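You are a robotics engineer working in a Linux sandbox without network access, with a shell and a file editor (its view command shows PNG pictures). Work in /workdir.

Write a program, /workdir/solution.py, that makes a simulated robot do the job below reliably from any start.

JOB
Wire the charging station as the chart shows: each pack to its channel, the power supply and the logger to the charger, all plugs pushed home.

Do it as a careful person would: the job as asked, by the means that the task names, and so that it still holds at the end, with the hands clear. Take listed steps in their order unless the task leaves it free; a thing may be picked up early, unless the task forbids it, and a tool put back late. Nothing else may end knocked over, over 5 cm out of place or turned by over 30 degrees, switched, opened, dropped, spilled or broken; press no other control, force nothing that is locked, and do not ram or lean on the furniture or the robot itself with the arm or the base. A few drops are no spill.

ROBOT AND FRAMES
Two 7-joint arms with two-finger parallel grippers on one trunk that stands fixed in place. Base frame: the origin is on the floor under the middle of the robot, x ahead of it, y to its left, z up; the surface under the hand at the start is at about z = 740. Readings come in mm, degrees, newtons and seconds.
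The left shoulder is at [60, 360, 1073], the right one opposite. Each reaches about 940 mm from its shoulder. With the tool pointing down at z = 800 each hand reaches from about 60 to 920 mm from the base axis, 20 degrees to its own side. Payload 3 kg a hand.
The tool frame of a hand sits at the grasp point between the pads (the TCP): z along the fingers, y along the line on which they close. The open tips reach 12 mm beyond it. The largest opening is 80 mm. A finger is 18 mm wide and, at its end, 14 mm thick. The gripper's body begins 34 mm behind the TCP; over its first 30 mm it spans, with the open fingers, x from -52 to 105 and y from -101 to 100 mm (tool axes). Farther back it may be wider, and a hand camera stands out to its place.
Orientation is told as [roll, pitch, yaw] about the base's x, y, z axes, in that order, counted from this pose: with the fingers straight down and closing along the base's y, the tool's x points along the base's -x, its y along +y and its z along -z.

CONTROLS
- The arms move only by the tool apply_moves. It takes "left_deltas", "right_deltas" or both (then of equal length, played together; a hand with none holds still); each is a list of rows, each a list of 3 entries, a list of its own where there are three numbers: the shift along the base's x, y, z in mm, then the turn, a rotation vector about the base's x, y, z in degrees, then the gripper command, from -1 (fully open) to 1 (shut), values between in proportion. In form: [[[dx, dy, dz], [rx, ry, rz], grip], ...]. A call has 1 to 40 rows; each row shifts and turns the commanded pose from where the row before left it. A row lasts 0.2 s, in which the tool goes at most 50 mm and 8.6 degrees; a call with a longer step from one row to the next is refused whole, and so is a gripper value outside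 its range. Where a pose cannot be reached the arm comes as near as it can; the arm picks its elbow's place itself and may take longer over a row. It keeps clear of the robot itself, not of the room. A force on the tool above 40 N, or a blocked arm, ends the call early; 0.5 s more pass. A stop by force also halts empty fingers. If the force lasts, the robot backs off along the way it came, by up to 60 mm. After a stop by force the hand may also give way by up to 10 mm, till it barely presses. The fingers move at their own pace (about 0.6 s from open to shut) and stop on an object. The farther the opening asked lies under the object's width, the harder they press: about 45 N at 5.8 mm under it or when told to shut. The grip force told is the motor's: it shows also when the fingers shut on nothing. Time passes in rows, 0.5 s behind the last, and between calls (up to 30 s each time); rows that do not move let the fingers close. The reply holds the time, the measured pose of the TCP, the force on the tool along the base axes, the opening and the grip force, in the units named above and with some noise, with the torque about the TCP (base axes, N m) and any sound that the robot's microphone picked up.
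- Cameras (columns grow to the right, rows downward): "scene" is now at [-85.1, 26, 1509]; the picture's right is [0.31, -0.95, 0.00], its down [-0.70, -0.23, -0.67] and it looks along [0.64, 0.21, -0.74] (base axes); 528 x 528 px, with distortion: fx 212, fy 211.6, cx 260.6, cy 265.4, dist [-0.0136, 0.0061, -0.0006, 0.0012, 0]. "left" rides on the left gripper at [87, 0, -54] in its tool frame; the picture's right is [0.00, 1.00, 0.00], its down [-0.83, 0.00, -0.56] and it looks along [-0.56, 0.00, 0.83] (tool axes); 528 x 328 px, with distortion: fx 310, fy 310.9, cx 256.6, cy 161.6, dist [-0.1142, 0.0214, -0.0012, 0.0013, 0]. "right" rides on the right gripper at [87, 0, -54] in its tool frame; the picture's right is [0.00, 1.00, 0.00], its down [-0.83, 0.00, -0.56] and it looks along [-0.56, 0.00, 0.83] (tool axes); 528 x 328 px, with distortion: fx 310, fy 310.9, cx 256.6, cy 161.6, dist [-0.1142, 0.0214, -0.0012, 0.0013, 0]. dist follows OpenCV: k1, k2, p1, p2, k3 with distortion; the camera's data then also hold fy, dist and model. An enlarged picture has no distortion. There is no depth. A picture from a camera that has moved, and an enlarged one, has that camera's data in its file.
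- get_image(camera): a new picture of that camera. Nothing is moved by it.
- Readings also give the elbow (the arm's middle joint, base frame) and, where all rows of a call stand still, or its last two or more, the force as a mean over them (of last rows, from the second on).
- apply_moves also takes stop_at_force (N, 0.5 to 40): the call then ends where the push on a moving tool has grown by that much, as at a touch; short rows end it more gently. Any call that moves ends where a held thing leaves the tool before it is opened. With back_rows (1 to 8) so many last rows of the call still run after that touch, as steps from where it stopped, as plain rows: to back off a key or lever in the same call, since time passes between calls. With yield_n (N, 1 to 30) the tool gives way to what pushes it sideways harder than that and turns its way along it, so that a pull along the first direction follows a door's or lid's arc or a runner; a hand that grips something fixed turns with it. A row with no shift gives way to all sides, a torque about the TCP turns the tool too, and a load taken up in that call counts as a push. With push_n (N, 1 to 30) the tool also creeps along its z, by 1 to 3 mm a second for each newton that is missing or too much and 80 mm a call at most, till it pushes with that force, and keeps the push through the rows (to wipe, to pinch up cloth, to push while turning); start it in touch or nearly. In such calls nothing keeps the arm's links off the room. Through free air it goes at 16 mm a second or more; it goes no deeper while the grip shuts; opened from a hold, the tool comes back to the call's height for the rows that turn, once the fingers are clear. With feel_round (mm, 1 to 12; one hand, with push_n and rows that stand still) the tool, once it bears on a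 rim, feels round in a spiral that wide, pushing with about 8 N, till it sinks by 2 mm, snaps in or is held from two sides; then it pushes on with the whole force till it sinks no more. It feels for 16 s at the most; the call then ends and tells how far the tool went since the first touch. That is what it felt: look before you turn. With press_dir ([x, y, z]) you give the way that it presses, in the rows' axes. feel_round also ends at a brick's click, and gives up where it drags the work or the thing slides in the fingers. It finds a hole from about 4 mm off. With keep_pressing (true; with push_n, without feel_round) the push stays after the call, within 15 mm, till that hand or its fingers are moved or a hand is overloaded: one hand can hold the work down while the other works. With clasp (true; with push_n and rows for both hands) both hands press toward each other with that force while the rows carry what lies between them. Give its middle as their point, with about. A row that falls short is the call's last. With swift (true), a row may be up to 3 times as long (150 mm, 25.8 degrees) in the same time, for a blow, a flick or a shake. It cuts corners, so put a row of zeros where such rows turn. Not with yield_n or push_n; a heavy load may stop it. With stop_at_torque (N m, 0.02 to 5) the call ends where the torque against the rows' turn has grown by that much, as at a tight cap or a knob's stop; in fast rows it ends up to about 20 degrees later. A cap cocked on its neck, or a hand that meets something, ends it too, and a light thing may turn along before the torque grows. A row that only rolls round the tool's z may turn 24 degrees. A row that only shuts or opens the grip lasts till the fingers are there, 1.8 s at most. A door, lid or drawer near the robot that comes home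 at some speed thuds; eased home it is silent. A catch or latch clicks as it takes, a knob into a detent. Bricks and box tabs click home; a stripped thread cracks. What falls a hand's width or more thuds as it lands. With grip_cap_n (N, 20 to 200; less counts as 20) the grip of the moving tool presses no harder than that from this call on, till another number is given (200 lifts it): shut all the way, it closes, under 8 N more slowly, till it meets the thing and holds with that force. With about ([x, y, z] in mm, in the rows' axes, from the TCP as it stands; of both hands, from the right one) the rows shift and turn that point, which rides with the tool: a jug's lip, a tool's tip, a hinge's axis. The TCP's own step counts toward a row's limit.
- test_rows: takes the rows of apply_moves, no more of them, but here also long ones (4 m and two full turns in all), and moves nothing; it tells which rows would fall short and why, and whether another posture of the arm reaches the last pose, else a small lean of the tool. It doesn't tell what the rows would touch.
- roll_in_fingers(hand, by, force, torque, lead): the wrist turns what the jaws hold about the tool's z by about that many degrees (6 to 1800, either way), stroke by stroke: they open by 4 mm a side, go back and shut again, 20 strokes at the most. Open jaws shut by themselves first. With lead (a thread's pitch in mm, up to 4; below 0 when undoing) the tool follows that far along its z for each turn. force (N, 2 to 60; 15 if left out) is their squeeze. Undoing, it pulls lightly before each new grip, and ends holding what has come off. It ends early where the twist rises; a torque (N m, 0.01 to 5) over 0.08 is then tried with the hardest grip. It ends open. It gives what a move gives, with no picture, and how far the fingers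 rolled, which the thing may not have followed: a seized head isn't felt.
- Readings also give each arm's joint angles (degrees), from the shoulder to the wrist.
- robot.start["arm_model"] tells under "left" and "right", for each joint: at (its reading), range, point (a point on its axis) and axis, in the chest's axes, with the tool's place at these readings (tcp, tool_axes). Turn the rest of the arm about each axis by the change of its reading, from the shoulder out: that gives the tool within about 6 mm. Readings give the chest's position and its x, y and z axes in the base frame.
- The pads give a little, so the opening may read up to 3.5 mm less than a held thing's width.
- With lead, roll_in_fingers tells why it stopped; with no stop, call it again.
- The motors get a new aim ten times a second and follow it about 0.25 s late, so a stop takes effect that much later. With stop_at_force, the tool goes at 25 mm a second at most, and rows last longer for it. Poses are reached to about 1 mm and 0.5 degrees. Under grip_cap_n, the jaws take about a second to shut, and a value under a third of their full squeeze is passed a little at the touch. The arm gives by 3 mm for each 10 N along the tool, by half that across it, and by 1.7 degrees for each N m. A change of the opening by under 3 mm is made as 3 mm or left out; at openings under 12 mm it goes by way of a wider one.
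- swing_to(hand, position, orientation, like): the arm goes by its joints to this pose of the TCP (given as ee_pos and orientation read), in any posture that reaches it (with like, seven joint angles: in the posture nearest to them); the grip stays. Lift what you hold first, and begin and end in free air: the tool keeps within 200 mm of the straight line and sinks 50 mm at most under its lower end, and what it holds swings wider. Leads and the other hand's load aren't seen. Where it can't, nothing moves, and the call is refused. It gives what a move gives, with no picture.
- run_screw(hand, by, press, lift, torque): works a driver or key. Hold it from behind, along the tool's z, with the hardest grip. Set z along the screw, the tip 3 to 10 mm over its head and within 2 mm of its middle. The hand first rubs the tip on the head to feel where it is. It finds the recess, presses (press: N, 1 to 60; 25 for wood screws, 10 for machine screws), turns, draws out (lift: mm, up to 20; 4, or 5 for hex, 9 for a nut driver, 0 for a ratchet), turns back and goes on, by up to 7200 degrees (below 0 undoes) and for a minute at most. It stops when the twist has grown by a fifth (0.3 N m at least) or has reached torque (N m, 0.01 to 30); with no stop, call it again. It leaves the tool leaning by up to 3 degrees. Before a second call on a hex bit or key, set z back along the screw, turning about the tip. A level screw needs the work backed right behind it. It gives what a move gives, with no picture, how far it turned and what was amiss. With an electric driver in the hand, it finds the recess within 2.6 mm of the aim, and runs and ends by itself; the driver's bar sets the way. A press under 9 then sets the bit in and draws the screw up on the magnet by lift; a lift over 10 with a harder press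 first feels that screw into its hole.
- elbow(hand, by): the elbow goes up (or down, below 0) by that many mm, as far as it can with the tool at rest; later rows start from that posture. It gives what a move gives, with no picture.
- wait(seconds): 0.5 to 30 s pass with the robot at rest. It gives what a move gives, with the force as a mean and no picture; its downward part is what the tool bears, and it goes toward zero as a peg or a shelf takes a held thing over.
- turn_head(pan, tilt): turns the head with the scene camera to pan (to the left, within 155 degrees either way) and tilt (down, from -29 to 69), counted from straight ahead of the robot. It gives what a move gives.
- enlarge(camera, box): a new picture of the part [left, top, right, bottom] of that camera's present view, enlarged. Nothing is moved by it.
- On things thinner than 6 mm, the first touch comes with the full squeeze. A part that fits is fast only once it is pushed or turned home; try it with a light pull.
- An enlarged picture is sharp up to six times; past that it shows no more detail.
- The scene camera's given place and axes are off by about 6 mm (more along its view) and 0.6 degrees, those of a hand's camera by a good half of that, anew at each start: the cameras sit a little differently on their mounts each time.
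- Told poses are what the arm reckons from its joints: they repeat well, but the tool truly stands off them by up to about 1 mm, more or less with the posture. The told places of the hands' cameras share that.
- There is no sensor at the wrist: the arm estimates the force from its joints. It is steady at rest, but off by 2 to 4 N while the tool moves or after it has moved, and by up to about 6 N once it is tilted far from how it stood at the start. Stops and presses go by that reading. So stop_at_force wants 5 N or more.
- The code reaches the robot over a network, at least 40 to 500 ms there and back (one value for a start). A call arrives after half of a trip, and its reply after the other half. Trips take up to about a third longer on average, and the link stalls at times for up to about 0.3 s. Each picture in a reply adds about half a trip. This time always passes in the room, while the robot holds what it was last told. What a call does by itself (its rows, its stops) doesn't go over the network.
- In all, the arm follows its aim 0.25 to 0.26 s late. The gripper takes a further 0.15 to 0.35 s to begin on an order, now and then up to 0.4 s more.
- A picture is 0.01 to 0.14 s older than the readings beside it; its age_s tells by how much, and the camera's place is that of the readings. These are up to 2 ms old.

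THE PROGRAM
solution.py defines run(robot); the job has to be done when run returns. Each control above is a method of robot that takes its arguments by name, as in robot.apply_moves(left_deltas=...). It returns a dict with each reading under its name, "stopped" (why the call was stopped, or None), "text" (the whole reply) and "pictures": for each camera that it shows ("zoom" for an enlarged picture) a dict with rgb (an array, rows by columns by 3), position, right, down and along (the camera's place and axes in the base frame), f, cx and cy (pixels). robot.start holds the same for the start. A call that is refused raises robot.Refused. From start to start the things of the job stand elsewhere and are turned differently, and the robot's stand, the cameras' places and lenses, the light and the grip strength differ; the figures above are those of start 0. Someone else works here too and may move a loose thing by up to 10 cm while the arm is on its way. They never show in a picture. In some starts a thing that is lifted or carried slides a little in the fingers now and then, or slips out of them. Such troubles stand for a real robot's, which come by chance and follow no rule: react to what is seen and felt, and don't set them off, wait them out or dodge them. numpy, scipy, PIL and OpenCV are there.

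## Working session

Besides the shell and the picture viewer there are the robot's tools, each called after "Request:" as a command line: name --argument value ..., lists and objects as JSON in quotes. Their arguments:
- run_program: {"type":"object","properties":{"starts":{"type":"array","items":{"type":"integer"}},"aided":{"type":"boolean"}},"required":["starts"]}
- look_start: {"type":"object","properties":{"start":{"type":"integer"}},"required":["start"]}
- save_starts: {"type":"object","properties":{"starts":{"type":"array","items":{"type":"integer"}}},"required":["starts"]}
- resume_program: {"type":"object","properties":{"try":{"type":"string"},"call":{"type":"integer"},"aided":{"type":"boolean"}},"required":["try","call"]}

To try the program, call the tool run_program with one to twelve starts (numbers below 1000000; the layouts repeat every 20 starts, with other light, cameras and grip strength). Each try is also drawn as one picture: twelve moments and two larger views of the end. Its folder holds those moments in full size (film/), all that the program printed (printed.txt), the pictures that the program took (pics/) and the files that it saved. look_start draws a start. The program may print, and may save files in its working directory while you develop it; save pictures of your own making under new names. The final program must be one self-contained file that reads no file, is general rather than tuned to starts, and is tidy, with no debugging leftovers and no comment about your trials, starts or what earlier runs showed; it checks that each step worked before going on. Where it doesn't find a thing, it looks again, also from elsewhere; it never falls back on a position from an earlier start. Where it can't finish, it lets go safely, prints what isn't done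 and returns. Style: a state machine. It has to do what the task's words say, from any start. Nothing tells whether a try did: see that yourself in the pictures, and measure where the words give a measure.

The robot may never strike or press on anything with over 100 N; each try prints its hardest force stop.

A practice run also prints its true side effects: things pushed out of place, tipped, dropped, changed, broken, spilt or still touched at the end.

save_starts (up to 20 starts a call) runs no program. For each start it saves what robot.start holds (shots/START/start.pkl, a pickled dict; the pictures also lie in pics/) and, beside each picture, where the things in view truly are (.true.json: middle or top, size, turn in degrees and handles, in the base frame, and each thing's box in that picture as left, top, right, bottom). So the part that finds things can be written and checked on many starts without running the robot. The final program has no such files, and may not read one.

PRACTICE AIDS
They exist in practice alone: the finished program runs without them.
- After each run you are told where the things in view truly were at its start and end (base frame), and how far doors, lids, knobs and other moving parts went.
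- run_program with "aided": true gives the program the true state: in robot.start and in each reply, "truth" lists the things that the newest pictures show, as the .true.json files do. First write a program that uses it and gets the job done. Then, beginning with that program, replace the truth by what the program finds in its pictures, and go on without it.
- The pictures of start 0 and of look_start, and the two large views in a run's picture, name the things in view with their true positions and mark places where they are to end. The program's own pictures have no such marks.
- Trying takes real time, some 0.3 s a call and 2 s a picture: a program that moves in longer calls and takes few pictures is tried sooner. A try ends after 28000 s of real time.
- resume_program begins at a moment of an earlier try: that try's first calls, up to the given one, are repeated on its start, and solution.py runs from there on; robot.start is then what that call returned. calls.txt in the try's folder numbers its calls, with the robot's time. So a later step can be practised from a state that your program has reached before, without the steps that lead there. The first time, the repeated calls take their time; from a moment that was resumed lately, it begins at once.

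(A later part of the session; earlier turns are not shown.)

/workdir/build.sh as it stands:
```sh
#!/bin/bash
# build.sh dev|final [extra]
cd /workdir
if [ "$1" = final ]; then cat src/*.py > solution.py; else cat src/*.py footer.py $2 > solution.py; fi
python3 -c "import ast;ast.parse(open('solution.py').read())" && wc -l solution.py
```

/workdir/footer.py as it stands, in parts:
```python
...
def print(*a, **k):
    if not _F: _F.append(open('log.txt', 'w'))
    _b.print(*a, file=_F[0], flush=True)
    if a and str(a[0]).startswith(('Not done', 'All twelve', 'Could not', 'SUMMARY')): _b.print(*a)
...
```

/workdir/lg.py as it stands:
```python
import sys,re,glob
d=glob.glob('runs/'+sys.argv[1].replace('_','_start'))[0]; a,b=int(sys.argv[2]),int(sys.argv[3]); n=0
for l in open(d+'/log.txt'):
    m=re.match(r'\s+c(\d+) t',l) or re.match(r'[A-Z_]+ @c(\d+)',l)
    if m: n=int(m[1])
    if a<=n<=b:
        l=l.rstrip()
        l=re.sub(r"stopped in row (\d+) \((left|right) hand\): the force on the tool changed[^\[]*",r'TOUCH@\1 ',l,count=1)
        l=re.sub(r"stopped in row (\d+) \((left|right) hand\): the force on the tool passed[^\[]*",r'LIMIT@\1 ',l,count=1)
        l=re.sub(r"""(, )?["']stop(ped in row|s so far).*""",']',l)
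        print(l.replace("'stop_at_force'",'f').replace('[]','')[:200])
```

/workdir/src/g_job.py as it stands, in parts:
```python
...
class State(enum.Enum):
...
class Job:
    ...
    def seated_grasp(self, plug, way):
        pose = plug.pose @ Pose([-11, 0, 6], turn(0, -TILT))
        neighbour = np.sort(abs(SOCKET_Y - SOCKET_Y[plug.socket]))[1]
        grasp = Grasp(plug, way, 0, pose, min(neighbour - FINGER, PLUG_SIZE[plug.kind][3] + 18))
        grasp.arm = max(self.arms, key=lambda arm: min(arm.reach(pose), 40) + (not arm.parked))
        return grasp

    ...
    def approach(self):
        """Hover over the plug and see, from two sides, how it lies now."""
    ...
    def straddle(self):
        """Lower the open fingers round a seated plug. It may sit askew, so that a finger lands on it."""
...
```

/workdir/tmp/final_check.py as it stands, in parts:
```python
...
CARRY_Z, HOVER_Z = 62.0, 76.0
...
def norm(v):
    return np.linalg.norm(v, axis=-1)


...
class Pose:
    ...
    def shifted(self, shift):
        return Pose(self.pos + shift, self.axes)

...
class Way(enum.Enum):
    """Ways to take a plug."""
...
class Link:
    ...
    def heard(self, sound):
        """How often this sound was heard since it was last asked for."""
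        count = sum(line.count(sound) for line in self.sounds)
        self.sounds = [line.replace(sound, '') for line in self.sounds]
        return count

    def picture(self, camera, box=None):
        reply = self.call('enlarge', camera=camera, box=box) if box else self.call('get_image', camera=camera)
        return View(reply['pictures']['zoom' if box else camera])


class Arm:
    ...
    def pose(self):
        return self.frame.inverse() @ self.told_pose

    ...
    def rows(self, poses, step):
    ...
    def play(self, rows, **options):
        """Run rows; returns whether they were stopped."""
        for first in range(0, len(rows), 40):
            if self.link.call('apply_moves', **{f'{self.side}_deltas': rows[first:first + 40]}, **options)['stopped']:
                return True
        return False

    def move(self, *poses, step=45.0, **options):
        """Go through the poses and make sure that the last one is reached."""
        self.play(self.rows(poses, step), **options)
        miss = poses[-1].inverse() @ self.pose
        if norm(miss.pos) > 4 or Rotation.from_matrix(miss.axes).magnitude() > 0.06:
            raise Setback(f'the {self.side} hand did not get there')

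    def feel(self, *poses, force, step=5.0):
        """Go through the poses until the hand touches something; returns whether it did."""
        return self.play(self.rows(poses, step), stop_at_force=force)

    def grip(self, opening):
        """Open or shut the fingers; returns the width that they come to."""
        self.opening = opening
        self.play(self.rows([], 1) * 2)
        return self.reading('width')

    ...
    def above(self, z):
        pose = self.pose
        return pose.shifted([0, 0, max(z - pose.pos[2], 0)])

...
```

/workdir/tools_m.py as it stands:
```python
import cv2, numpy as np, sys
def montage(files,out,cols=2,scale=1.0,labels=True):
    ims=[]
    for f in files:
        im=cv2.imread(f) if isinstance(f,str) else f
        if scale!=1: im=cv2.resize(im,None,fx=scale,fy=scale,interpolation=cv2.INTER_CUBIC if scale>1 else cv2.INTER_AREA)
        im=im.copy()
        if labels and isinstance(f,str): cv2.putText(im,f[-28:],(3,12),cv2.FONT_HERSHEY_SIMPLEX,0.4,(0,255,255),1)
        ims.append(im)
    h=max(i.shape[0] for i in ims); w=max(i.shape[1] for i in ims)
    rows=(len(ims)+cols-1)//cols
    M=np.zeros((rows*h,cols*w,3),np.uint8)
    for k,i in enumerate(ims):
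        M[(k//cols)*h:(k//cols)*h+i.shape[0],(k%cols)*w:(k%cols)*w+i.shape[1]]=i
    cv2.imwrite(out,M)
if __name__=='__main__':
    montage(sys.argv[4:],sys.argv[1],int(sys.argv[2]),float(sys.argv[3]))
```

Request:
run_program --starts '[0,21]' --aided true

```text
start 0: the program crashed; ended at 142 s after 104 calls; force stops 0; side effects: none; picture: runs/031_start0/film.png
truly, at the start (base frame, mm): black power lead middle [603.0, 141.0, 743.0]; black power plug middle [709.0, 198.0, 746.0], turned -67.0 degrees; black power plug middle [728.0, 154.0, 746.0], turned -67.0 degrees; red charging lead middle [580.0, 466.0, 743.0]; yellow charging plug middle [687.0, 526.0, 746.0], turned -72.0 degrees; yellow charging plug middle [702.0, 480.0, 746.0], turned -72.0 degrees; red charging lead middle [608.0, 318.0, 743.0]; yellow charging plug middle [690.0, 409.0, 746.0], turned -53.0 degrees; yellow charging plug middle [719.0, 371.0, 746.0], turned -53.0 degrees; red charging lead middle [532.0, 33.0, 743.0]; yellow charging plug middle [655.0, 35.0, 746.0], turned -99.0 degrees; yellow charging plug middle [646.0, -12.0, 746.0], turned -98.0 degrees; red charging lead middle [600.0, -62.0, 743.0]; yellow charging plug middle [719.0, -33.0, 746.0], turned -88.0 degrees; yellow charging plug middle [721.0, -81.0, 746.0], turned -88.0 degrees; white data lead middle [569.0, 64.0, 744.0]
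truly, at the end (base frame, mm): black power lead middle [603.0, 141.0, 743.0]; black power plug middle [709.0, 198.0, 746.0], turned -67.0 degrees; black power plug middle [728.0, 154.0, 746.0], turned -67.0 degrees; red charging lead middle [580.0, 466.0, 743.0]; red charging lead middle [608.0, 289.0, 749.0]; yellow charging plug middle [741.0, 235.0, 772.0], turned -90.0 degrees; red charging lead middle [532.0, 33.0, 743.0]; yellow charging plug middle [655.0, 35.0, 746.0], turned -99.0 degrees; yellow charging plug middle [646.0, -12.0, 746.0], turned -98.0 degrees; red charging lead middle [600.0, -62.0, 743.0]; yellow charging plug middle [719.0, -33.0, 746.0], turned -88.0 degrees; yellow charging plug middle [721.0, -81.0, 746.0], turned -88.0 degrees; white data lead middle [569.0, 64.0, 744.0]; white data plug middle [675.0, 126.0, 746.0], turned -72.0 degrees; wiring chart middle [931.0, 151.0, 911.0], turned -93.0 degrees; teal mailer left front ear middle [487.0, -431.0, 741.0], turned to -0.0 degrees (shut 90.0, open 0.0)
truly, parts that move: teal mailer left front ear turns from 90 (shut) to 0 (open) degrees: -0 at the start, -0 to -0 on the way, -0 at the end; teal mailer left outer wall turns from 90 (shut) to 0 (open) degrees: -0 at the start, -0 to -0 on the way, -0 at the end
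Traceback (most recent call last):
  File "solution.py", line 2184, in run
    _EXTRA(job) if '_EXTRA' in globals() else job.run()
    ~~~~~~^^^^^
  File "solution.py", line 2227, in _EXTRA
    grab(); arm.play(arm.rows([arm.pose.shifted([dx, dy, dz])], 1)); let(); truth('levered %s' % ((dx, dy, dz),))
                                                                     ~~~^^
  File "solution.py", line 2217, in let
    arm.grip(25); arm.move(arm.pose.shifted([-2, 0, 25]))
                  ~~~~~~~~^^^^^^^^^^^^^^^^^^^^^^^^^^^^^^^
  File "solution.py", line 1518, in move
    raise Setback(f'the {self.side} hand did not get there')
<run_path>.Setback: the left hand did not get there

start 21: the program crashed; ended at 229 s after 120 calls; force stops 0; side effects: none; picture: runs/031_start21/film.png
truly, at the start (base frame, mm): black power lead middle [603.0, 318.0, 745.0]; black power plug middle [722.0, 286.0, 746.0], turned -116.0 degrees; black power plug middle [699.0, 241.0, 746.0], turned -118.0 degrees; red charging lead middle [543.0, 492.0, 743.0]; yellow charging plug middle [666.0, 485.0, 746.0], turned -104.0 degrees; yellow charging plug middle [654.0, 438.0, 746.0], turned -104.0 degrees; red charging lead middle [643.0, 313.0, 743.0]; yellow charging plug middle [749.0, 375.0, 746.0], turned -71.0 degrees; yellow charging plug middle [764.0, 330.0, 746.0], turned -70.0 degrees; red charging lead middle [584.0, 32.0, 743.0]; yellow charging plug middle [706.0, 28.0, 746.0], turned -103.0 degrees; yellow charging plug middle [696.0, -19.0, 746.0], turned -103.0 degrees; red charging lead middle [615.0, -128.0, 743.0]; yellow charging plug middle [731.0, -90.0, 746.0], turned -83.0 degrees; yellow charging plug middle [737.0, -137.0, 746.0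], turned -83.0 degrees; white data lead middle [657.0, 144.0, 743.0]
truly, at the end (base frame, mm): black power lead middle [616.0, 339.0, 746.0]; red charging lead middle [543.0, 492.0, 743.0]; yellow charging plug middle [666.0, 485.0, 746.0], turned -104.0 degrees; yellow charging plug middle [654.0, 438.0, 746.0], turned -104.0 degrees; red charging lead middle [665.0, 342.0, 749.0]; yellow charging plug middle [791.0, 400.0, 772.0], turned -90.0 degrees; yellow charging plug middle [767.0, 330.0, 746.0], turned -63.0 degrees; red charging lead middle [584.0, 32.0, 743.0]; yellow charging plug middle [706.0, 28.0, 746.0], turned -103.0 degrees; yellow charging plug middle [696.0, -19.0, 746.0], turned -103.0 degrees; red charging lead middle [615.0, -128.0, 743.0]; yellow charging plug middle [731.0, -90.0, 746.0], turned -83.0 degrees; yellow charging plug middle [737.0, -137.0, 746.0], turned -83.0 degrees; white data lead middle [681.0, -10.0, 751.0]; white data plug middle [767.0, 142.0, 746.0], turned -45.0 degrees; white data plug middle [791.0, -119.0, 772.0], turned -90.0 degrees
truly, parts that move: teal mailer left front ear turns from 90 (shut) to 0 (open) degrees: -0 at the start, -0 to -0 on the way, -0 at the end; teal mailer front wall turns from 90 (shut) to 0 (open) degrees: 0 at the start, 0 to 0 on the way, 0 at the end
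Traceback (most recent call last):
  File "solution.py", line 2184, in run
    _EXTRA(job) if '_EXTRA' in globals() else job.run()
    ~~~~~~^^^^^
  File "solution.py", line 2227, in _EXTRA
    grab(); arm.play(arm.rows([arm.pose.shifted([dx, dy, dz])], 1)); let(); truth('levered %s' % ((dx, dy, dz),))
                                                                     ~~~^^
  File "solution.py", line 2217, in let
    arm.grip(25); arm.move(arm.pose.shifted([-2, 0, 25]))
                  ~~~~~~~~^^^^^^^^^^^^^^^^^^^^^^^^^^^^^^^
  File "solution.py", line 1518, in move
    raise Setback(f'the {self.side} hand did not get there')
<run_path>.Setback: the left hand did not get there
```

```bash
cd /workdir && grep -h TRUTH runs/031_start0/log.txt runs/031_start21/log.txt | cut -c1-220; python3 lg.py 031_0 62 104 | grep -v "^APPROACH\|TRUTH" | cut -c1-170
```

```text
TRUTH home {'centre': [741.0, 235.0, 772.0], 'yaw': -90.0, 'tilt': 90, 'foot_top_z': [766.0, 778.0]} pop 0 snap 0
TRUTH pulled 4.0 {'centre': [740.0, 235.0, 772.0], 'yaw': -89.0, 'tilt': 90, 'foot_top_z': [766.0, 778.0]} pop 0 snap 0
TRUTH press 20 adv 1.2 {'centre': [741.0, 235.0, 772.0], 'yaw': -90.0, 'tilt': 90, 'foot_top_z': [766.0, 778.0]} pop 0 snap 0
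TRUTH pulled 5.5 {'centre': [738.0, 235.0, 772.0], 'yaw': -90.0, 'tilt': 91, 'foot_top_z': [766.0, 778.0]} pop 0 snap 0
TRUTH press 20 adv 2.5 {'centre': [741.0, 235.0, 772.0], 'yaw': -90.0, 'tilt': 91, 'foot_top_z': [766.0, 778.0]} pop 0 snap 0
TRUTH home {'centre': [791.0, 400.0, 772.0], 'yaw': -90.0, 'tilt': 90, 'foot_top_z': [766.0, 778.0]} pop 0 snap 0
TRUTH pulled 4.0 {'centre': [789.0, 400.0, 772.0], 'yaw': -90.0, 'tilt': 90, 'foot_top_z': [766.0, 778.0]} pop 0 snap 0
TRUTH press 20 adv 1.7 {'centre': [791.0, 400.0, 772.0], 'yaw': -90.0, 'tilt': 90, 'foot_top_z': [766.0, 778.0]} pop 0 snap 0
TRUTH pulled 5.5 {'centre': [788.0, 400.0, 772.0], 'yaw': -90.0, 'tilt': 91, 'foot_top_z': [766.0, 778.0]} pop 0 snap 0
TRUTH press 20 adv 2.5 {'centre': [791.0, 400.0, 772.0], 'yaw': -90.0, 'tilt': 90, 'foot_top_z': [766.0, 778.0]} pop 0 snap 0
   c62 t83.8 l n3 [-19.7  60.4  75.7] y0 p-14.9 w 24.8 F [0.7, -0.2, -0.8] J 30 41 -18 107 22 21 -3
   c63 t85.0 l n3 [-20.6  60.7  57.1] y-0 p-15.1 w 24.8 F [0.3, -0.5, -1.0] J 28 43 -16 106 23 18 -4
   c64 t87.5 l n9 [-19.4  59.4  38.2] y0 p-15.0 w 24.8 F [1.3, 0.3, -0.1] J 28 46 -16 105 23 18 -4 {f: 6}
   c65 t88.9 l n2 [-19.6  59.7  38. ] y0 p-14.9 w 16.0 F [0.5, 0.7, -0.2] J 28 46 -16 105 23 18 -4
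   c66 t90.7 l n6 [-20.6  59.9  37.6] y0 p-15.1 w 16.0 F [10.3, -0.5, -0.6] J 28 46 -16 105 23 17 -4
   c67 t92.6 l n2 [-20.6  59.9  37.7] y0 p-15.0 w 25.2 F [1.3, -0.4, -0.6] J 28 46 -16 105 23 17 -4
   c68 t93.6 l n2 [-25.7  59.7  63.1] y0 p-15.0 w 25.2 F [0.3, -0.4, -1.5] J 29 42 -18 108 22 19 -3
   c69 t94.8 l n3 [-20.   59.6  76.2] y0 p-15.0 w 25.2 F [0.9, -1.2, -1.4] J 30 41 -18 107 22 20 -2
   c71 t96.2 l n3 [-20.1  59.6  76.1] y-0 p-15.0 w 25.2 F [1.0, -1.0, -1.7] J 29 41 -18 107 22 20 -3
   c72 t97.4 l n3 [-20.1  61.1  56.1] y0 p-15.0 w 25.2 F [0.6, 0.0, -1.1] J 28 43 -17 106 22 19 -3
   c73 t99.9 l n9 [-19.6  59.3  38.1] y0 p-15.0 w 25.2 F [0.6, 0.5, -1.1] J 28 46 -16 105 23 17 -3 {f: 6}
   c74 t101.3 l n2 [-19.9  60.2  37.9] y0 p-15.0 w 16.0 F [1.8, 1.1, -0.9] J 27 46 -15 105 23 17 -4
   c75 t103.3 l n17 [-18.7  59.7  38.2] y0 p-14.7 w 16.0 F [0.7, 1.0, -1.1] J 27 46 -16 104 23 18 -3 {f: 20} TOUCH@7 
   c76 t104.7 l n2 [-18.8  59.7  38.2] y-0 p-15.2 w 25.2 F [1.7, -0.1, -1.5] J 27 46 -15 105 23 17 -4
   c77 t105.7 l n2 [-20.3  59.2  63.2] y-0 p-15.2 w 25.2 F [0.9, -0.2, -2.0] J 28 42 -17 106 22 19 -3
   c78 t106.9 l n3 [-20.3  60.6  76. ] y0 p-14.8 w 25.2 F [0.4, 0.3, -1.6] J 29 41 -18 107 21 21 -2
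   c80 t108.3 l n3 [-19.8  59.7  76.1] y-0 p-14.8 w 25.2 F [1.0, 0.4, -1.5] J 29 41 -17 107 21 21 -2
   c81 t109.5 l n3 [-19.9  59.9  56.5] y-0 p-15.2 w 25.2 F [1.2, -0.9, -0.1] J 28 43 -16 106 22 18 -3
   c82 t112.0 l n9 [-20.4  60.4  38.2] y-0 p-15.2 w 25.2 F [1.1, 0.2, 0.2] J 27 45 -15 105 22 17 -3 {f: 6}
   c83 t113.4 l n2 [-20.4  60.2  38.2] y-0 p-15.2 w 16.0 F [1.0, -0.4, 0.5] J 27 45 -15 105 22 17 -3
   c84 t115.4 l n7 [-22.8  60.3  38.1] y-0 p-15.4 w 16.0 F [9.5, -0.3, 0.2] J 27 45 -15 106 22 16 -3
   c85 t117.2 l n2 [-22.8  60.3  38.1] y-0 p-15.5 w 25.2 F [1.1, 0.0, -0.1] J 27 45 -15 106 22 16 -3
   c86 t118.2 l n2 [-26.8  60.2  63.2] y-0 p-15.0 w 25.2 F [1.0, -0.2, -0.3] J 29 42 -17 108 21 18 -2
   c87 t119.5 l n3 [-21.2  60.   76.6] y0 p-15.2 w 25.2 F [1.5, 0.6, -1.4] J 29 41 -17 107 21 20 -2
   c89 t120.8 l n3 [-19.1  60.5  75. ] y0 p-15.2 w 25.2 F [1.0, 0.1, -1.0] J 28 41 -17 107 21 20 -2
   c90 t122.0 l n3 [-20.6  59.3  57.2] y0 p-14.7 w 25.2 F [1.9, 0.3, -0.1] J 28 43 -16 106 21 19 -2
   c91 t124.4 l n9 [-19.9  59.9  38.3] y-0 p-15.2 w 25.2 F [0.6, -0.7, -2.1] J 26 45 -15 105 22 17 -3 {f: 6}
   c92 t125.9 l n2 [-20.   60.   38.2] y-0 p-15.1 w 16.0 F [0.1, -0.6, -2.1] J 26 45 -15 105 22 17 -3
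   c93 t127.9 l n17 [-17.5  59.9  38.5] y-0 p-14.7 w 16.0 F [-0.2, -1.4, -2.0] J 26 46 -15 104 21 18 -3 {f: 20} TOUCH@7 
   c94 t129.1 l n2 [-16.4  60.2  38.3] y-0 p-15.2 w 25.2 F [1.0, -1.6, -1.8] J 26 46 -15 104 21 17 -3
   c95 t130.1 l n2 [-19.   59.5  63.3] y-0 p-15.2 w 25.2 F [0.1, 0.5, -2.1] J 28 42 -16 106 20 19 -2
   c96 t131.3 l n3 [-20.1  60.5  75.8] y0 p-14.7 w 25.2 F [1.6, 0.1, -1.6] J 28 41 -17 107 20 20 -1
   c98 t132.7 l n3 [-19.5  59.7  75.9] y0 p-14.7 w 25.2 F [1.2, 0.5, -1.3] J 28 41 -17 107 20 21 -1
   c99 t133.9 l n3 [-20.2  60.3  57.3] y0 p-15.4 w 25.2 F [1.1, 0.8, -0.1] J 27 43 -16 106 21 18 -2
   c100 t136.3 l n9 [-20.   59.9  38.2] y-0 p-15.2 w 25.2 F [-0.7, 0.6, -1.8] J 26 45 -15 105 21 17 -2 {f: 6}
   c101 t137.8 l n2 [-20.1  59.8  38.3] y-0 p-15.2 w 16.0 F [-1.1, -0.1, -1.9] J 26 45 -15 105 21 17 -2
   c102 t139.8 l n7 [-20.1  59.8  38. ] y-0 p-15.8 w 16.0 F [-5.3, 1.3, 7.4] J 26 45 -14 106 21 16 -2
   c103 t141.4 l n2 [-20.2  59.8  38. ] y-0 p-15.8 w 25.2 F [-0.6, 0.6, -2.0] J 26 45 -14 106 21 16 -2
   c104 t142.4 l n2 [-22.6  60.   58.5] y-0 p-15.2 w 25.2 F [1.2, -0.9, -1.6] J 28 42 -16 107 20 18 -2
```

```bash
cd /workdir && cat > x_seat.py <<'E'

def _EXTRA(job):
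    state = State.FIND_STATION
    while not any(p.socket is not None and p.kind == 'yellow' for p in job.plugs):
        state = getattr(job, state.name.lower())()
    plug = job.grasp.plug; arm = job.grasp.arm
    side = arm.side
    def truth(tag):
        g = job.seated_grasp(plug, Way.PRESS)
        arm.move(arm.above(HOVER_Z), g.pose.shifted([0, 0, HOVER_Z - g.pose.pos[2]]))
        job.link.picture(side)
        want = arm.frame(plug.pose.pos)
        T = sorted((t for t in job.link.robot.truth if 'plug' in t['name']), key=lambda t: norm(np.array(t['centre']) - want))
        print('TRUTH', tag, {k: v for k, v in T[0].items() if k not in ('box', 'name', 'size')} if T else None, 'pop', job.link.heard('pop'), 'snap', job.link.heard('snap'))
    def grab():
        job.grasp = job.seated_grasp(plug, Way.PRESS); job.grasp.arm = arm
        job.approach(); job.straddle(); arm.grip(0)
    def let():
        arm.grip(25); arm.play(arm.rows([arm.pose.shifted([-2, 0, 25])], 45))
    def press(f, step=1.5):
        grab(); x = arm.pose.pos[0]
        arm.feel(arm.pose.shifted([24, 0, 0]), force=f, step=step); a = arm.pose.pos[0] - x
        let(); truth('press %d adv %.1f' % (f, a))
    truth('home')
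    v = int(job.frame.pos[0] > 775) + 2 * int(job.frame.pos[0] < 700)
    seq = [((-6.5, 0, 0), (0, 0, -5)), ((-7.5, 0, 0), (0, 0, -5)), ((-6, 0, 0), (0, 0, -10))] if v == 0 else \
          [((0, 0, -12), (0, 0, 0)), ((-3, 0, -14), (0, 0, 0)), ((-6, 0, -8), (0, 0, -4))] if v == 1 else \
          [((-4, -8, 0), (0, 0, 0)), ((-6, -8, -6), (0, 0, 0)), ((-8, -4, -6), (0, 0, 0))]
    for a, b in seq:
        grab(); p = arm.pose; arm.play(arm.rows([p.shifted(a), p.shifted(a).shifted(b)], 1)); let(); truth('levered %s %s' % (a, b))
        press(20); press(28, 1.0)
E
./build.sh dev x_seat.py
```

```text
2229 solution.py
```

Request:
run_program --starts '[0,21,25]' --aided true

```text
start 0: the program ran to its end; ended at 203 s after 142 calls; force stops 0; side effects: none; picture: runs/032_start0/film.png
truly, at the start (base frame, mm): black power lead middle [603.0, 141.0, 743.0]; black power plug middle [709.0, 198.0, 746.0], turned -67.0 degrees; black power plug middle [728.0, 154.0, 746.0], turned -67.0 degrees; red charging lead middle [580.0, 466.0, 743.0]; yellow charging plug middle [687.0, 526.0, 746.0], turned -72.0 degrees; yellow charging plug middle [702.0, 480.0, 746.0], turned -72.0 degrees; red charging lead middle [608.0, 318.0, 743.0]; yellow charging plug middle [690.0, 409.0, 746.0], turned -53.0 degrees; yellow charging plug middle [719.0, 371.0, 746.0], turned -53.0 degrees; red charging lead middle [532.0, 33.0, 743.0]; yellow charging plug middle [655.0, 35.0, 746.0], turned -99.0 degrees; yellow charging plug middle [646.0, -12.0, 746.0], turned -98.0 degrees; red charging lead middle [600.0, -62.0, 743.0]; yellow charging plug middle [719.0, -33.0, 746.0], turned -88.0 degrees; yellow charging plug middle [721.0, -81.0, 746.0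], turned -88.0 degrees; white data lead middle [569.0, 64.0, 744.0]
truly, at the end (base frame, mm): black power lead middle [603.0, 141.0, 743.0]; black power plug middle [709.0, 198.0, 746.0], turned -67.0 degrees; black power plug middle [728.0, 154.0, 746.0], turned -67.0 degrees; red charging lead middle [580.0, 466.0, 743.0]; red charging lead middle [602.0, 293.0, 743.0]; yellow charging plug middle [732.0, 237.0, 746.0], turned -96.0 degrees; red charging lead middle [532.0, 33.0, 743.0]; yellow charging plug middle [655.0, 35.0, 746.0], turned -99.0 degrees; yellow charging plug middle [646.0, -12.0, 746.0], turned -98.0 degrees; red charging lead middle [600.0, -62.0, 743.0]; yellow charging plug middle [719.0, -33.0, 746.0], turned -88.0 degrees; yellow charging plug middle [721.0, -81.0, 746.0], turned -88.0 degrees; white data lead middle [569.0, 64.0, 744.0]; white data plug middle [675.0, 126.0, 746.0], turned -72.0 degrees; wiring chart middle [931.0, 151.0, 911.0], turned -93.0 degrees; teal mailer left front ear middle [487.0, -431.0, 741.0], turned to -0.0 degrees (shut 90.0, open 0.0)
truly, parts that move: teal mailer left front ear turns from 90 (shut) to 0 (open) degrees: -0 at the start, -0 to -0 on the way, -0 at the end; teal mailer front wall turns from 90 (shut) to 0 (open) degrees: 0 at the start, 0 to 0 on the way, 0 at the end

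start 21: the program ran to its end; ended at 257 s after 142 calls; force stops 0; side effects: none; picture: runs/032_start21/film.png
truly, at the start (base frame, mm): black power lead middle [603.0, 318.0, 745.0]; black power plug middle [722.0, 286.0, 746.0], turned -116.0 degrees; black power plug middle [699.0, 241.0, 746.0], turned -118.0 degrees; red charging lead middle [543.0, 492.0, 743.0]; yellow charging plug middle [666.0, 485.0, 746.0], turned -104.0 degrees; yellow charging plug middle [654.0, 438.0, 746.0], turned -104.0 degrees; red charging lead middle [643.0, 313.0, 743.0]; yellow charging plug middle [749.0, 375.0, 746.0], turned -71.0 degrees; yellow charging plug middle [764.0, 330.0, 746.0], turned -70.0 degrees; red charging lead middle [584.0, 32.0, 743.0]; yellow charging plug middle [706.0, 28.0, 746.0], turned -103.0 degrees; yellow charging plug middle [696.0, -19.0, 746.0], turned -103.0 degrees; red charging lead middle [615.0, -128.0, 743.0]; yellow charging plug middle [731.0, -90.0, 746.0], turned -83.0 degrees; yellow charging plug middle [737.0, -137.0, 746.0], turned -83.0 degrees; white data lead middle [657.0, 144.0, 743.0]
truly, at the end (base frame, mm): black power lead middle [603.0, 318.0, 745.0]; red charging lead middle [543.0, 492.0, 743.0]; yellow charging plug middle [666.0, 485.0, 746.0], turned -104.0 degrees; yellow charging plug middle [654.0, 438.0, 746.0], turned -104.0 degrees; red charging lead middle [643.0, 313.0, 743.0]; red charging lead middle [652.0, -46.0, 749.0]; yellow charging plug middle [728.0, 47.0, 746.0], turned -62.0 degrees; yellow charging plug middle [791.0, -50.0, 771.0], turned -90.0 degrees; red charging lead middle [615.0, -128.0, 743.0]; yellow charging plug middle [731.0, -90.0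, 746.0], turned -83.0 degrees; yellow charging plug middle [737.0, -137.0, 746.0], turned -83.0 degrees; white data lead middle [657.0, 144.0, 743.0]; white data plug middle [776.0, 111.0, 746.0], turned -94.0 degrees; filter packet middle [755.0, -260.0, 748.0], turned 5.0 degrees; blade packet middle [615.0, -255.0, 748.0], turned -4.0 degrees; wiring chart middle [971.0, 179.0, 911.0], turned -90.0 degrees
truly, parts that move: teal mailer left front ear turns from 90 (shut) to 0 (open) degrees: -0 at the start, -0 to -0 on the way, -0 at the end; teal mailer front wall turns from 90 (shut) to 0 (open) degrees: 0 at the start, 0 to 0 on the way, 0 at the end

start 25: the program ran to its end; ended at 318 s after 178 calls; force stops 0; side effects: none; picture: runs/032_start25/film.png
truly, at the start (base frame, mm): black power lead middle [366.0, 95.0, 743.0]; black power plug middle [486.0, 126.0, 746.0], turned -89.0 degrees; black power plug middle [487.0, 81.0, 746.0], turned -88.0 degrees; red charging lead middle [364.0, 317.0, 743.0]; yellow charging plug middle [458.0, 397.0, 746.0], turned -61.0 degrees; yellow charging plug middle [481.0, 355.0, 746.0], turned -61.0 degrees; red charging lead middle [458.0, 200.0, 743.0]; yellow charging plug middle [560.0, 268.0, 746.0], turned -67.0 degrees; yellow charging plug middle [578.0, 224.0, 746.0], turned -67.0 degrees; red charging lead middle [358.0, -22.0, 743.0]; yellow charging plug middle [481.0, -25.0, 746.0], turned -102.0 degrees; yellow charging plug middle [471.0, -71.0, 746.0], turned -102.0 degrees; red charging lead middle [455.0, -119.0, 743.0]; yellow charging plug middle [577.0, -132.0, 746.0], turned -107.0 degrees; yellow charging plug middle [562.0, -178.0, 746.0], turned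 -107.0 degrees; white data lead middle [449.0, 76.0, 743.0]
truly, at the end (base frame, mm): black power lead middle [370.0, 83.0, 743.0]; black power plug middle [486.0, 126.0, 746.0], turned -89.0 degrees; black power plug middle [494.0, 28.0, 746.0], turned -102.0 degrees; red charging lead middle [364.0, 317.0, 743.0]; yellow charging plug middle [458.0, 397.0, 746.0], turned -61.0 degrees; yellow charging plug middle [481.0, 355.0, 746.0], turned -61.0 degrees; red charging lead middle [467.0, 249.0, 749.0]; yellow charging plug middle [591.0, 290.0, 772.0], turned -90.0 degrees; yellow charging plug middle [579.0, 223.0, 746.0], turned -74.0 degrees; red charging lead middle [358.0, -22.0, 743.0]; yellow charging plug middle [481.0, -25.0, 746.0], turned -102.0 degrees; yellow charging plug middle [471.0, -71.0, 746.0], turned -102.0 degrees; red charging lead middle [454.0, -121.0, 743.0]; yellow charging plug middle [577.0, -132.0, 746.0], turned -107.0 degrees; yellow charging plug middle [562.0, -178.0, 746.0], turned -107.0 degrees; white data lead middle [481.0, -73.0, 757.0]
```

```bash
cd /workdir && for s in 0 21 25; do echo == $s; grep -h TRUTH runs/032_start$s/log.txt | cut -c1-220; done
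```

```text
== 0
TRUTH home {'centre': [741.0, 235.0, 772.0], 'yaw': -90.0, 'tilt': 90, 'foot_top_z': [766.0, 778.0]} pop 0 snap 0
TRUTH levered (-6.5, 0, 0) (0, 0, -5) {'centre': [738.0, 235.0, 772.0], 'yaw': -89.0, 'tilt': 91, 'foot_top_z': [765.0, 778.0]} pop 0 snap 0
TRUTH press 20 adv 3.4 {'centre': [741.0, 235.0, 772.0], 'yaw': -90.0, 'tilt': 91, 'foot_top_z': [766.0, 778.0]} pop 0 snap 0
TRUTH press 28 adv 0.2 {'centre': [741.0, 235.0, 772.0], 'yaw': -90.0, 'tilt': 90, 'foot_top_z': [766.0, 778.0]} pop 0 snap 0
TRUTH levered (-7.5, 0, 0) (0, 0, -5) {'centre': [732.0, 237.0, 746.0], 'yaw': -96.0, 'tilt': 90, 'foot_top_z': [740.0, 752.0]} pop 1 snap 0
TRUTH press 20 adv 8.0 {'centre': [732.0, 237.0, 746.0], 'yaw': -96.0, 'tilt': 90, 'foot_top_z': [740.0, 752.0]} pop 0 snap 0
TRUTH press 28 adv 8.0 {'centre': [732.0, 237.0, 746.0], 'yaw': -96.0, 'tilt': 90, 'foot_top_z': [740.0, 752.0]} pop 0 snap 0
TRUTH levered (-6, 0, 0) (0, 0, -10) {'centre': [732.0, 237.0, 746.0], 'yaw': -96.0, 'tilt': 90, 'foot_top_z': [740.0, 752.0]} pop 0 snap 0
TRUTH press 20 adv 8.6 {'centre': [732.0, 237.0, 746.0], 'yaw': -96.0, 'tilt': 90, 'foot_top_z': [740.0, 752.0]} pop 0 snap 0
TRUTH press 28 adv 8.7 {'centre': [732.0, 237.0, 746.0], 'yaw': -96.0, 'tilt': 90, 'foot_top_z': [740.0, 752.0]} pop 0 snap 0
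== 21
TRUTH home {'centre': [791.0, -49.0, 772.0], 'yaw': -90.0, 'tilt': 90, 'foot_top_z': [766.0, 778.0]} pop 0 snap 0
TRUTH levered (0, 0, -12) (0, 0, 0) {'centre': [791.0, -50.0, 771.0], 'yaw': -90.0, 'tilt': 93, 'foot_top_z': [764.0, 778.0]} pop 0 snap 0
TRUTH press 20 adv 0.1 {'centre': [791.0, -50.0, 771.0], 'yaw': -90.0, 'tilt': 93, 'foot_top_z': [765.0, 778.0]} pop 0 snap 0
TRUTH press 28 adv 0.2 {'centre': [791.0, -50.0, 772.0], 'yaw': -90.0, 'tilt': 91, 'foot_top_z': [765.0, 778.0]} pop 0 snap 0
TRUTH levered (-3, 0, -14) (0, 0, 0) {'centre': [791.0, -50.0, 771.0], 'yaw': -90.0, 'tilt': 95, 'foot_top_z': [763.0, 778.0]} pop 0 snap 0
TRUTH press 20 adv 0.2 {'centre': [791.0, -50.0, 771.0], 'yaw': -90.0, 'tilt': 94, 'foot_top_z': [764.0, 778.0]} pop 0 snap 0
TRUTH press 28 adv 0.2 {'centre': [791.0, -50.0, 771.0], 'yaw': -90.0, 'tilt': 94, 'foot_top_z': [764.0, 778.0]} pop 0 snap 0
TRUTH levered (-6, 0, -8) (0, 0, -4) {'centre': [790.0, -50.0, 771.0], 'yaw': -90.0, 'tilt': 95, 'foot_top_z': [763.0, 778.0]} pop 0 snap 0
TRUTH press 20 adv 0.5 {'centre': [791.0, -50.0, 771.0], 'yaw': -90.0, 'tilt': 95, 'foot_top_z': [764.0, 778.0]} pop 0 snap 0
TRUTH press 28 adv 0.2 {'centre': [791.0, -50.0, 771.0], 'yaw': -90.0, 'tilt': 94, 'foot_top_z': [764.0, 778.0]} pop 0 snap 0
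== 25
TRUTH home {'centre': [591.0, 290.0, 772.0], 'yaw': -90.0, 'tilt': 90, 'foot_top_z': [766.0, 778.0]} pop 0 snap 0
TRUTH levered (-4, -8, 0) (0, 0, 0) {'centre': [591.0, 290.0, 772.0], 'yaw': -89.0, 'tilt': 90, 'foot_top_z': [766.0, 778.0]} pop 0 snap 0
TRUTH press 20 adv 0.4 {'centre': [591.0, 290.0, 772.0], 'yaw': -90.0, 'tilt': 90, 'foot_top_z': [766.0, 778.0]} pop 0 snap 0
TRUTH press 28 adv 0.1 {'centre': [591.0, 290.0, 772.0], 'yaw': -90.0, 'tilt': 90, 'foot_top_z': [766.0, 778.0]} pop 0 snap 0
TRUTH levered (-6, -8, -6) (0, 0, 0) {'centre': [590.0, 289.0, 772.0], 'yaw': -88.0, 'tilt': 91, 'foot_top_z': [765.0, 778.0]} pop 0 snap 0
TRUTH press 20 adv 1.0 {'centre': [591.0, 290.0, 772.0], 'yaw': -90.0, 'tilt': 90, 'foot_top_z': [766.0, 778.0]} pop 0 snap 0
TRUTH press 28 adv 0.1 {'centre': [591.0, 290.0, 772.0], 'yaw': -90.0, 'tilt': 90, 'foot_top_z': [766.0, 778.0]} pop 0 snap 0
TRUTH levered (-8, -4, -6) (0, 0, 0) {'centre': [589.0, 290.0, 772.0], 'yaw': -90.0, 'tilt': 91, 'foot_top_z': [765.0, 778.0]} pop 0 snap 0
TRUTH press 20 adv 2.2 {'centre': [591.0, 290.0, 772.0], 'yaw': -90.0, 'tilt': 91, 'foot_top_z': [765.0, 778.0]} pop 0 snap 0
TRUTH press 28 adv 0.3 {'centre': [591.0, 290.0, 772.0], 'yaw': -90.0, 'tilt': 91, 'foot_top_z': [766.0, 778.0]} pop 0 snap 0
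```

```bash
cd /workdir && python3 show.py 030_121 393 450 467 514 706 889
```

```text
(no output)
```

View /workdir/tmp/m.png

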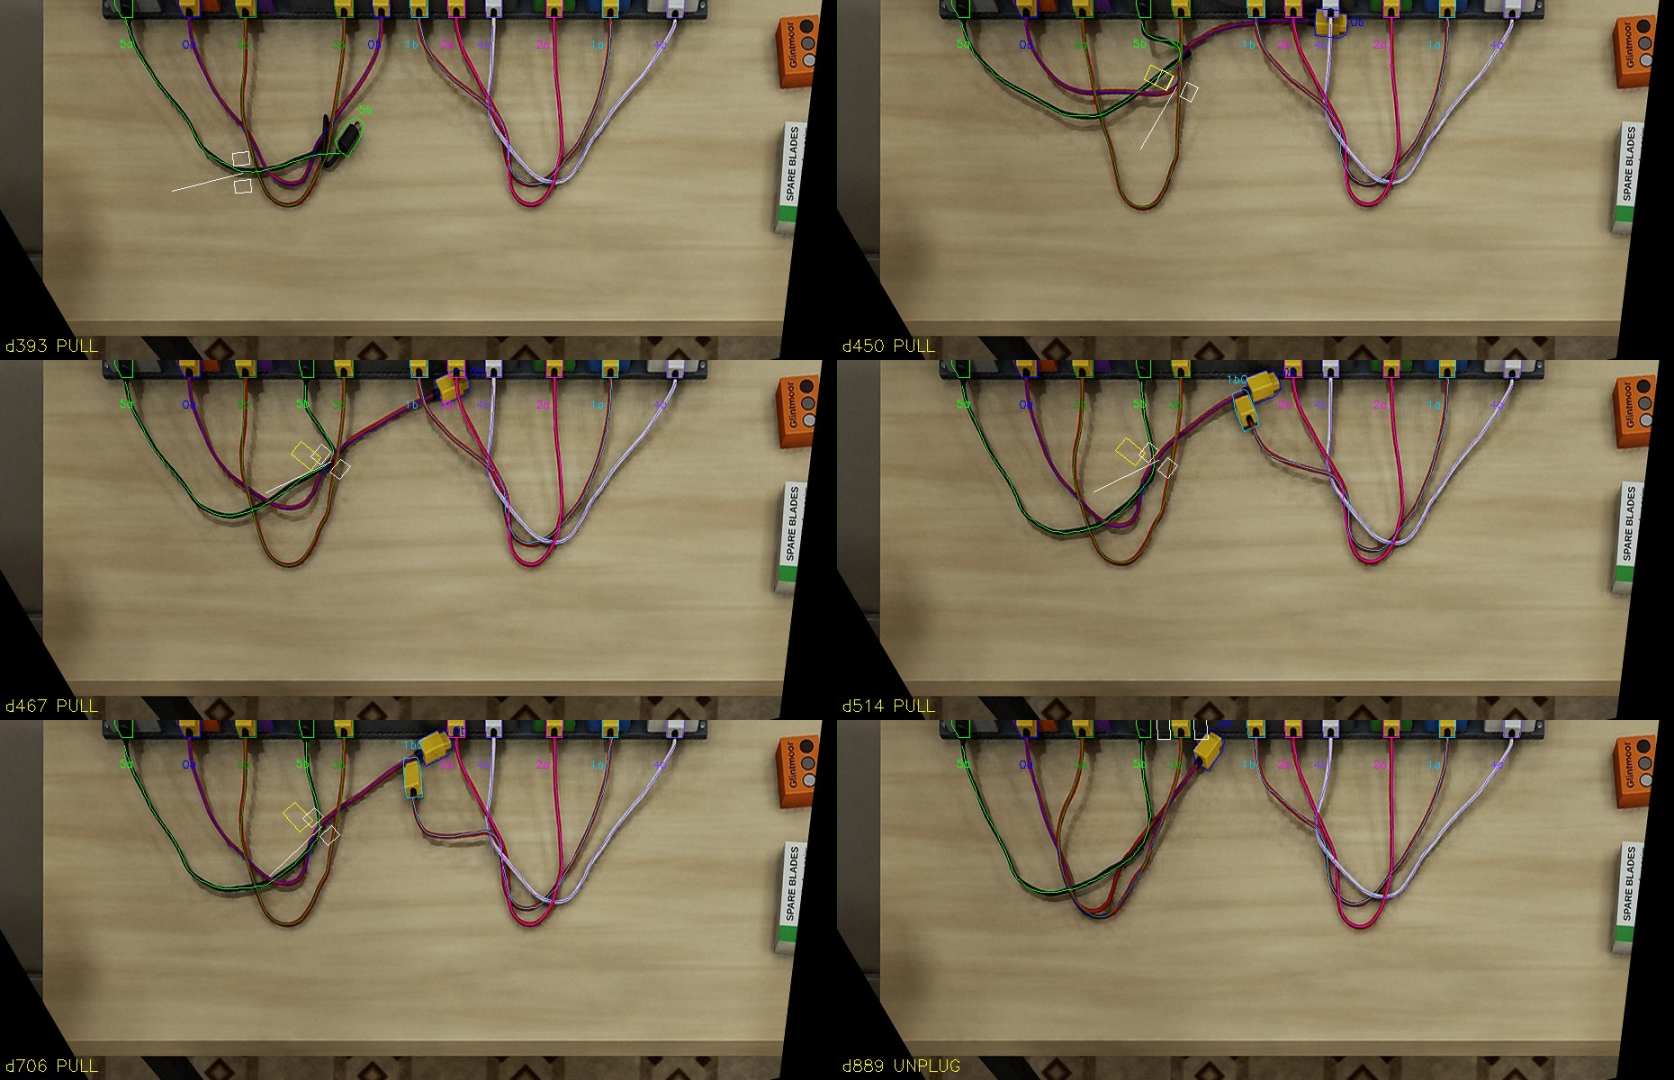

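```bash
cd /workdir && python3 show.py 030_167 199 302 373 474 598 649
```

```text
(no output)
```

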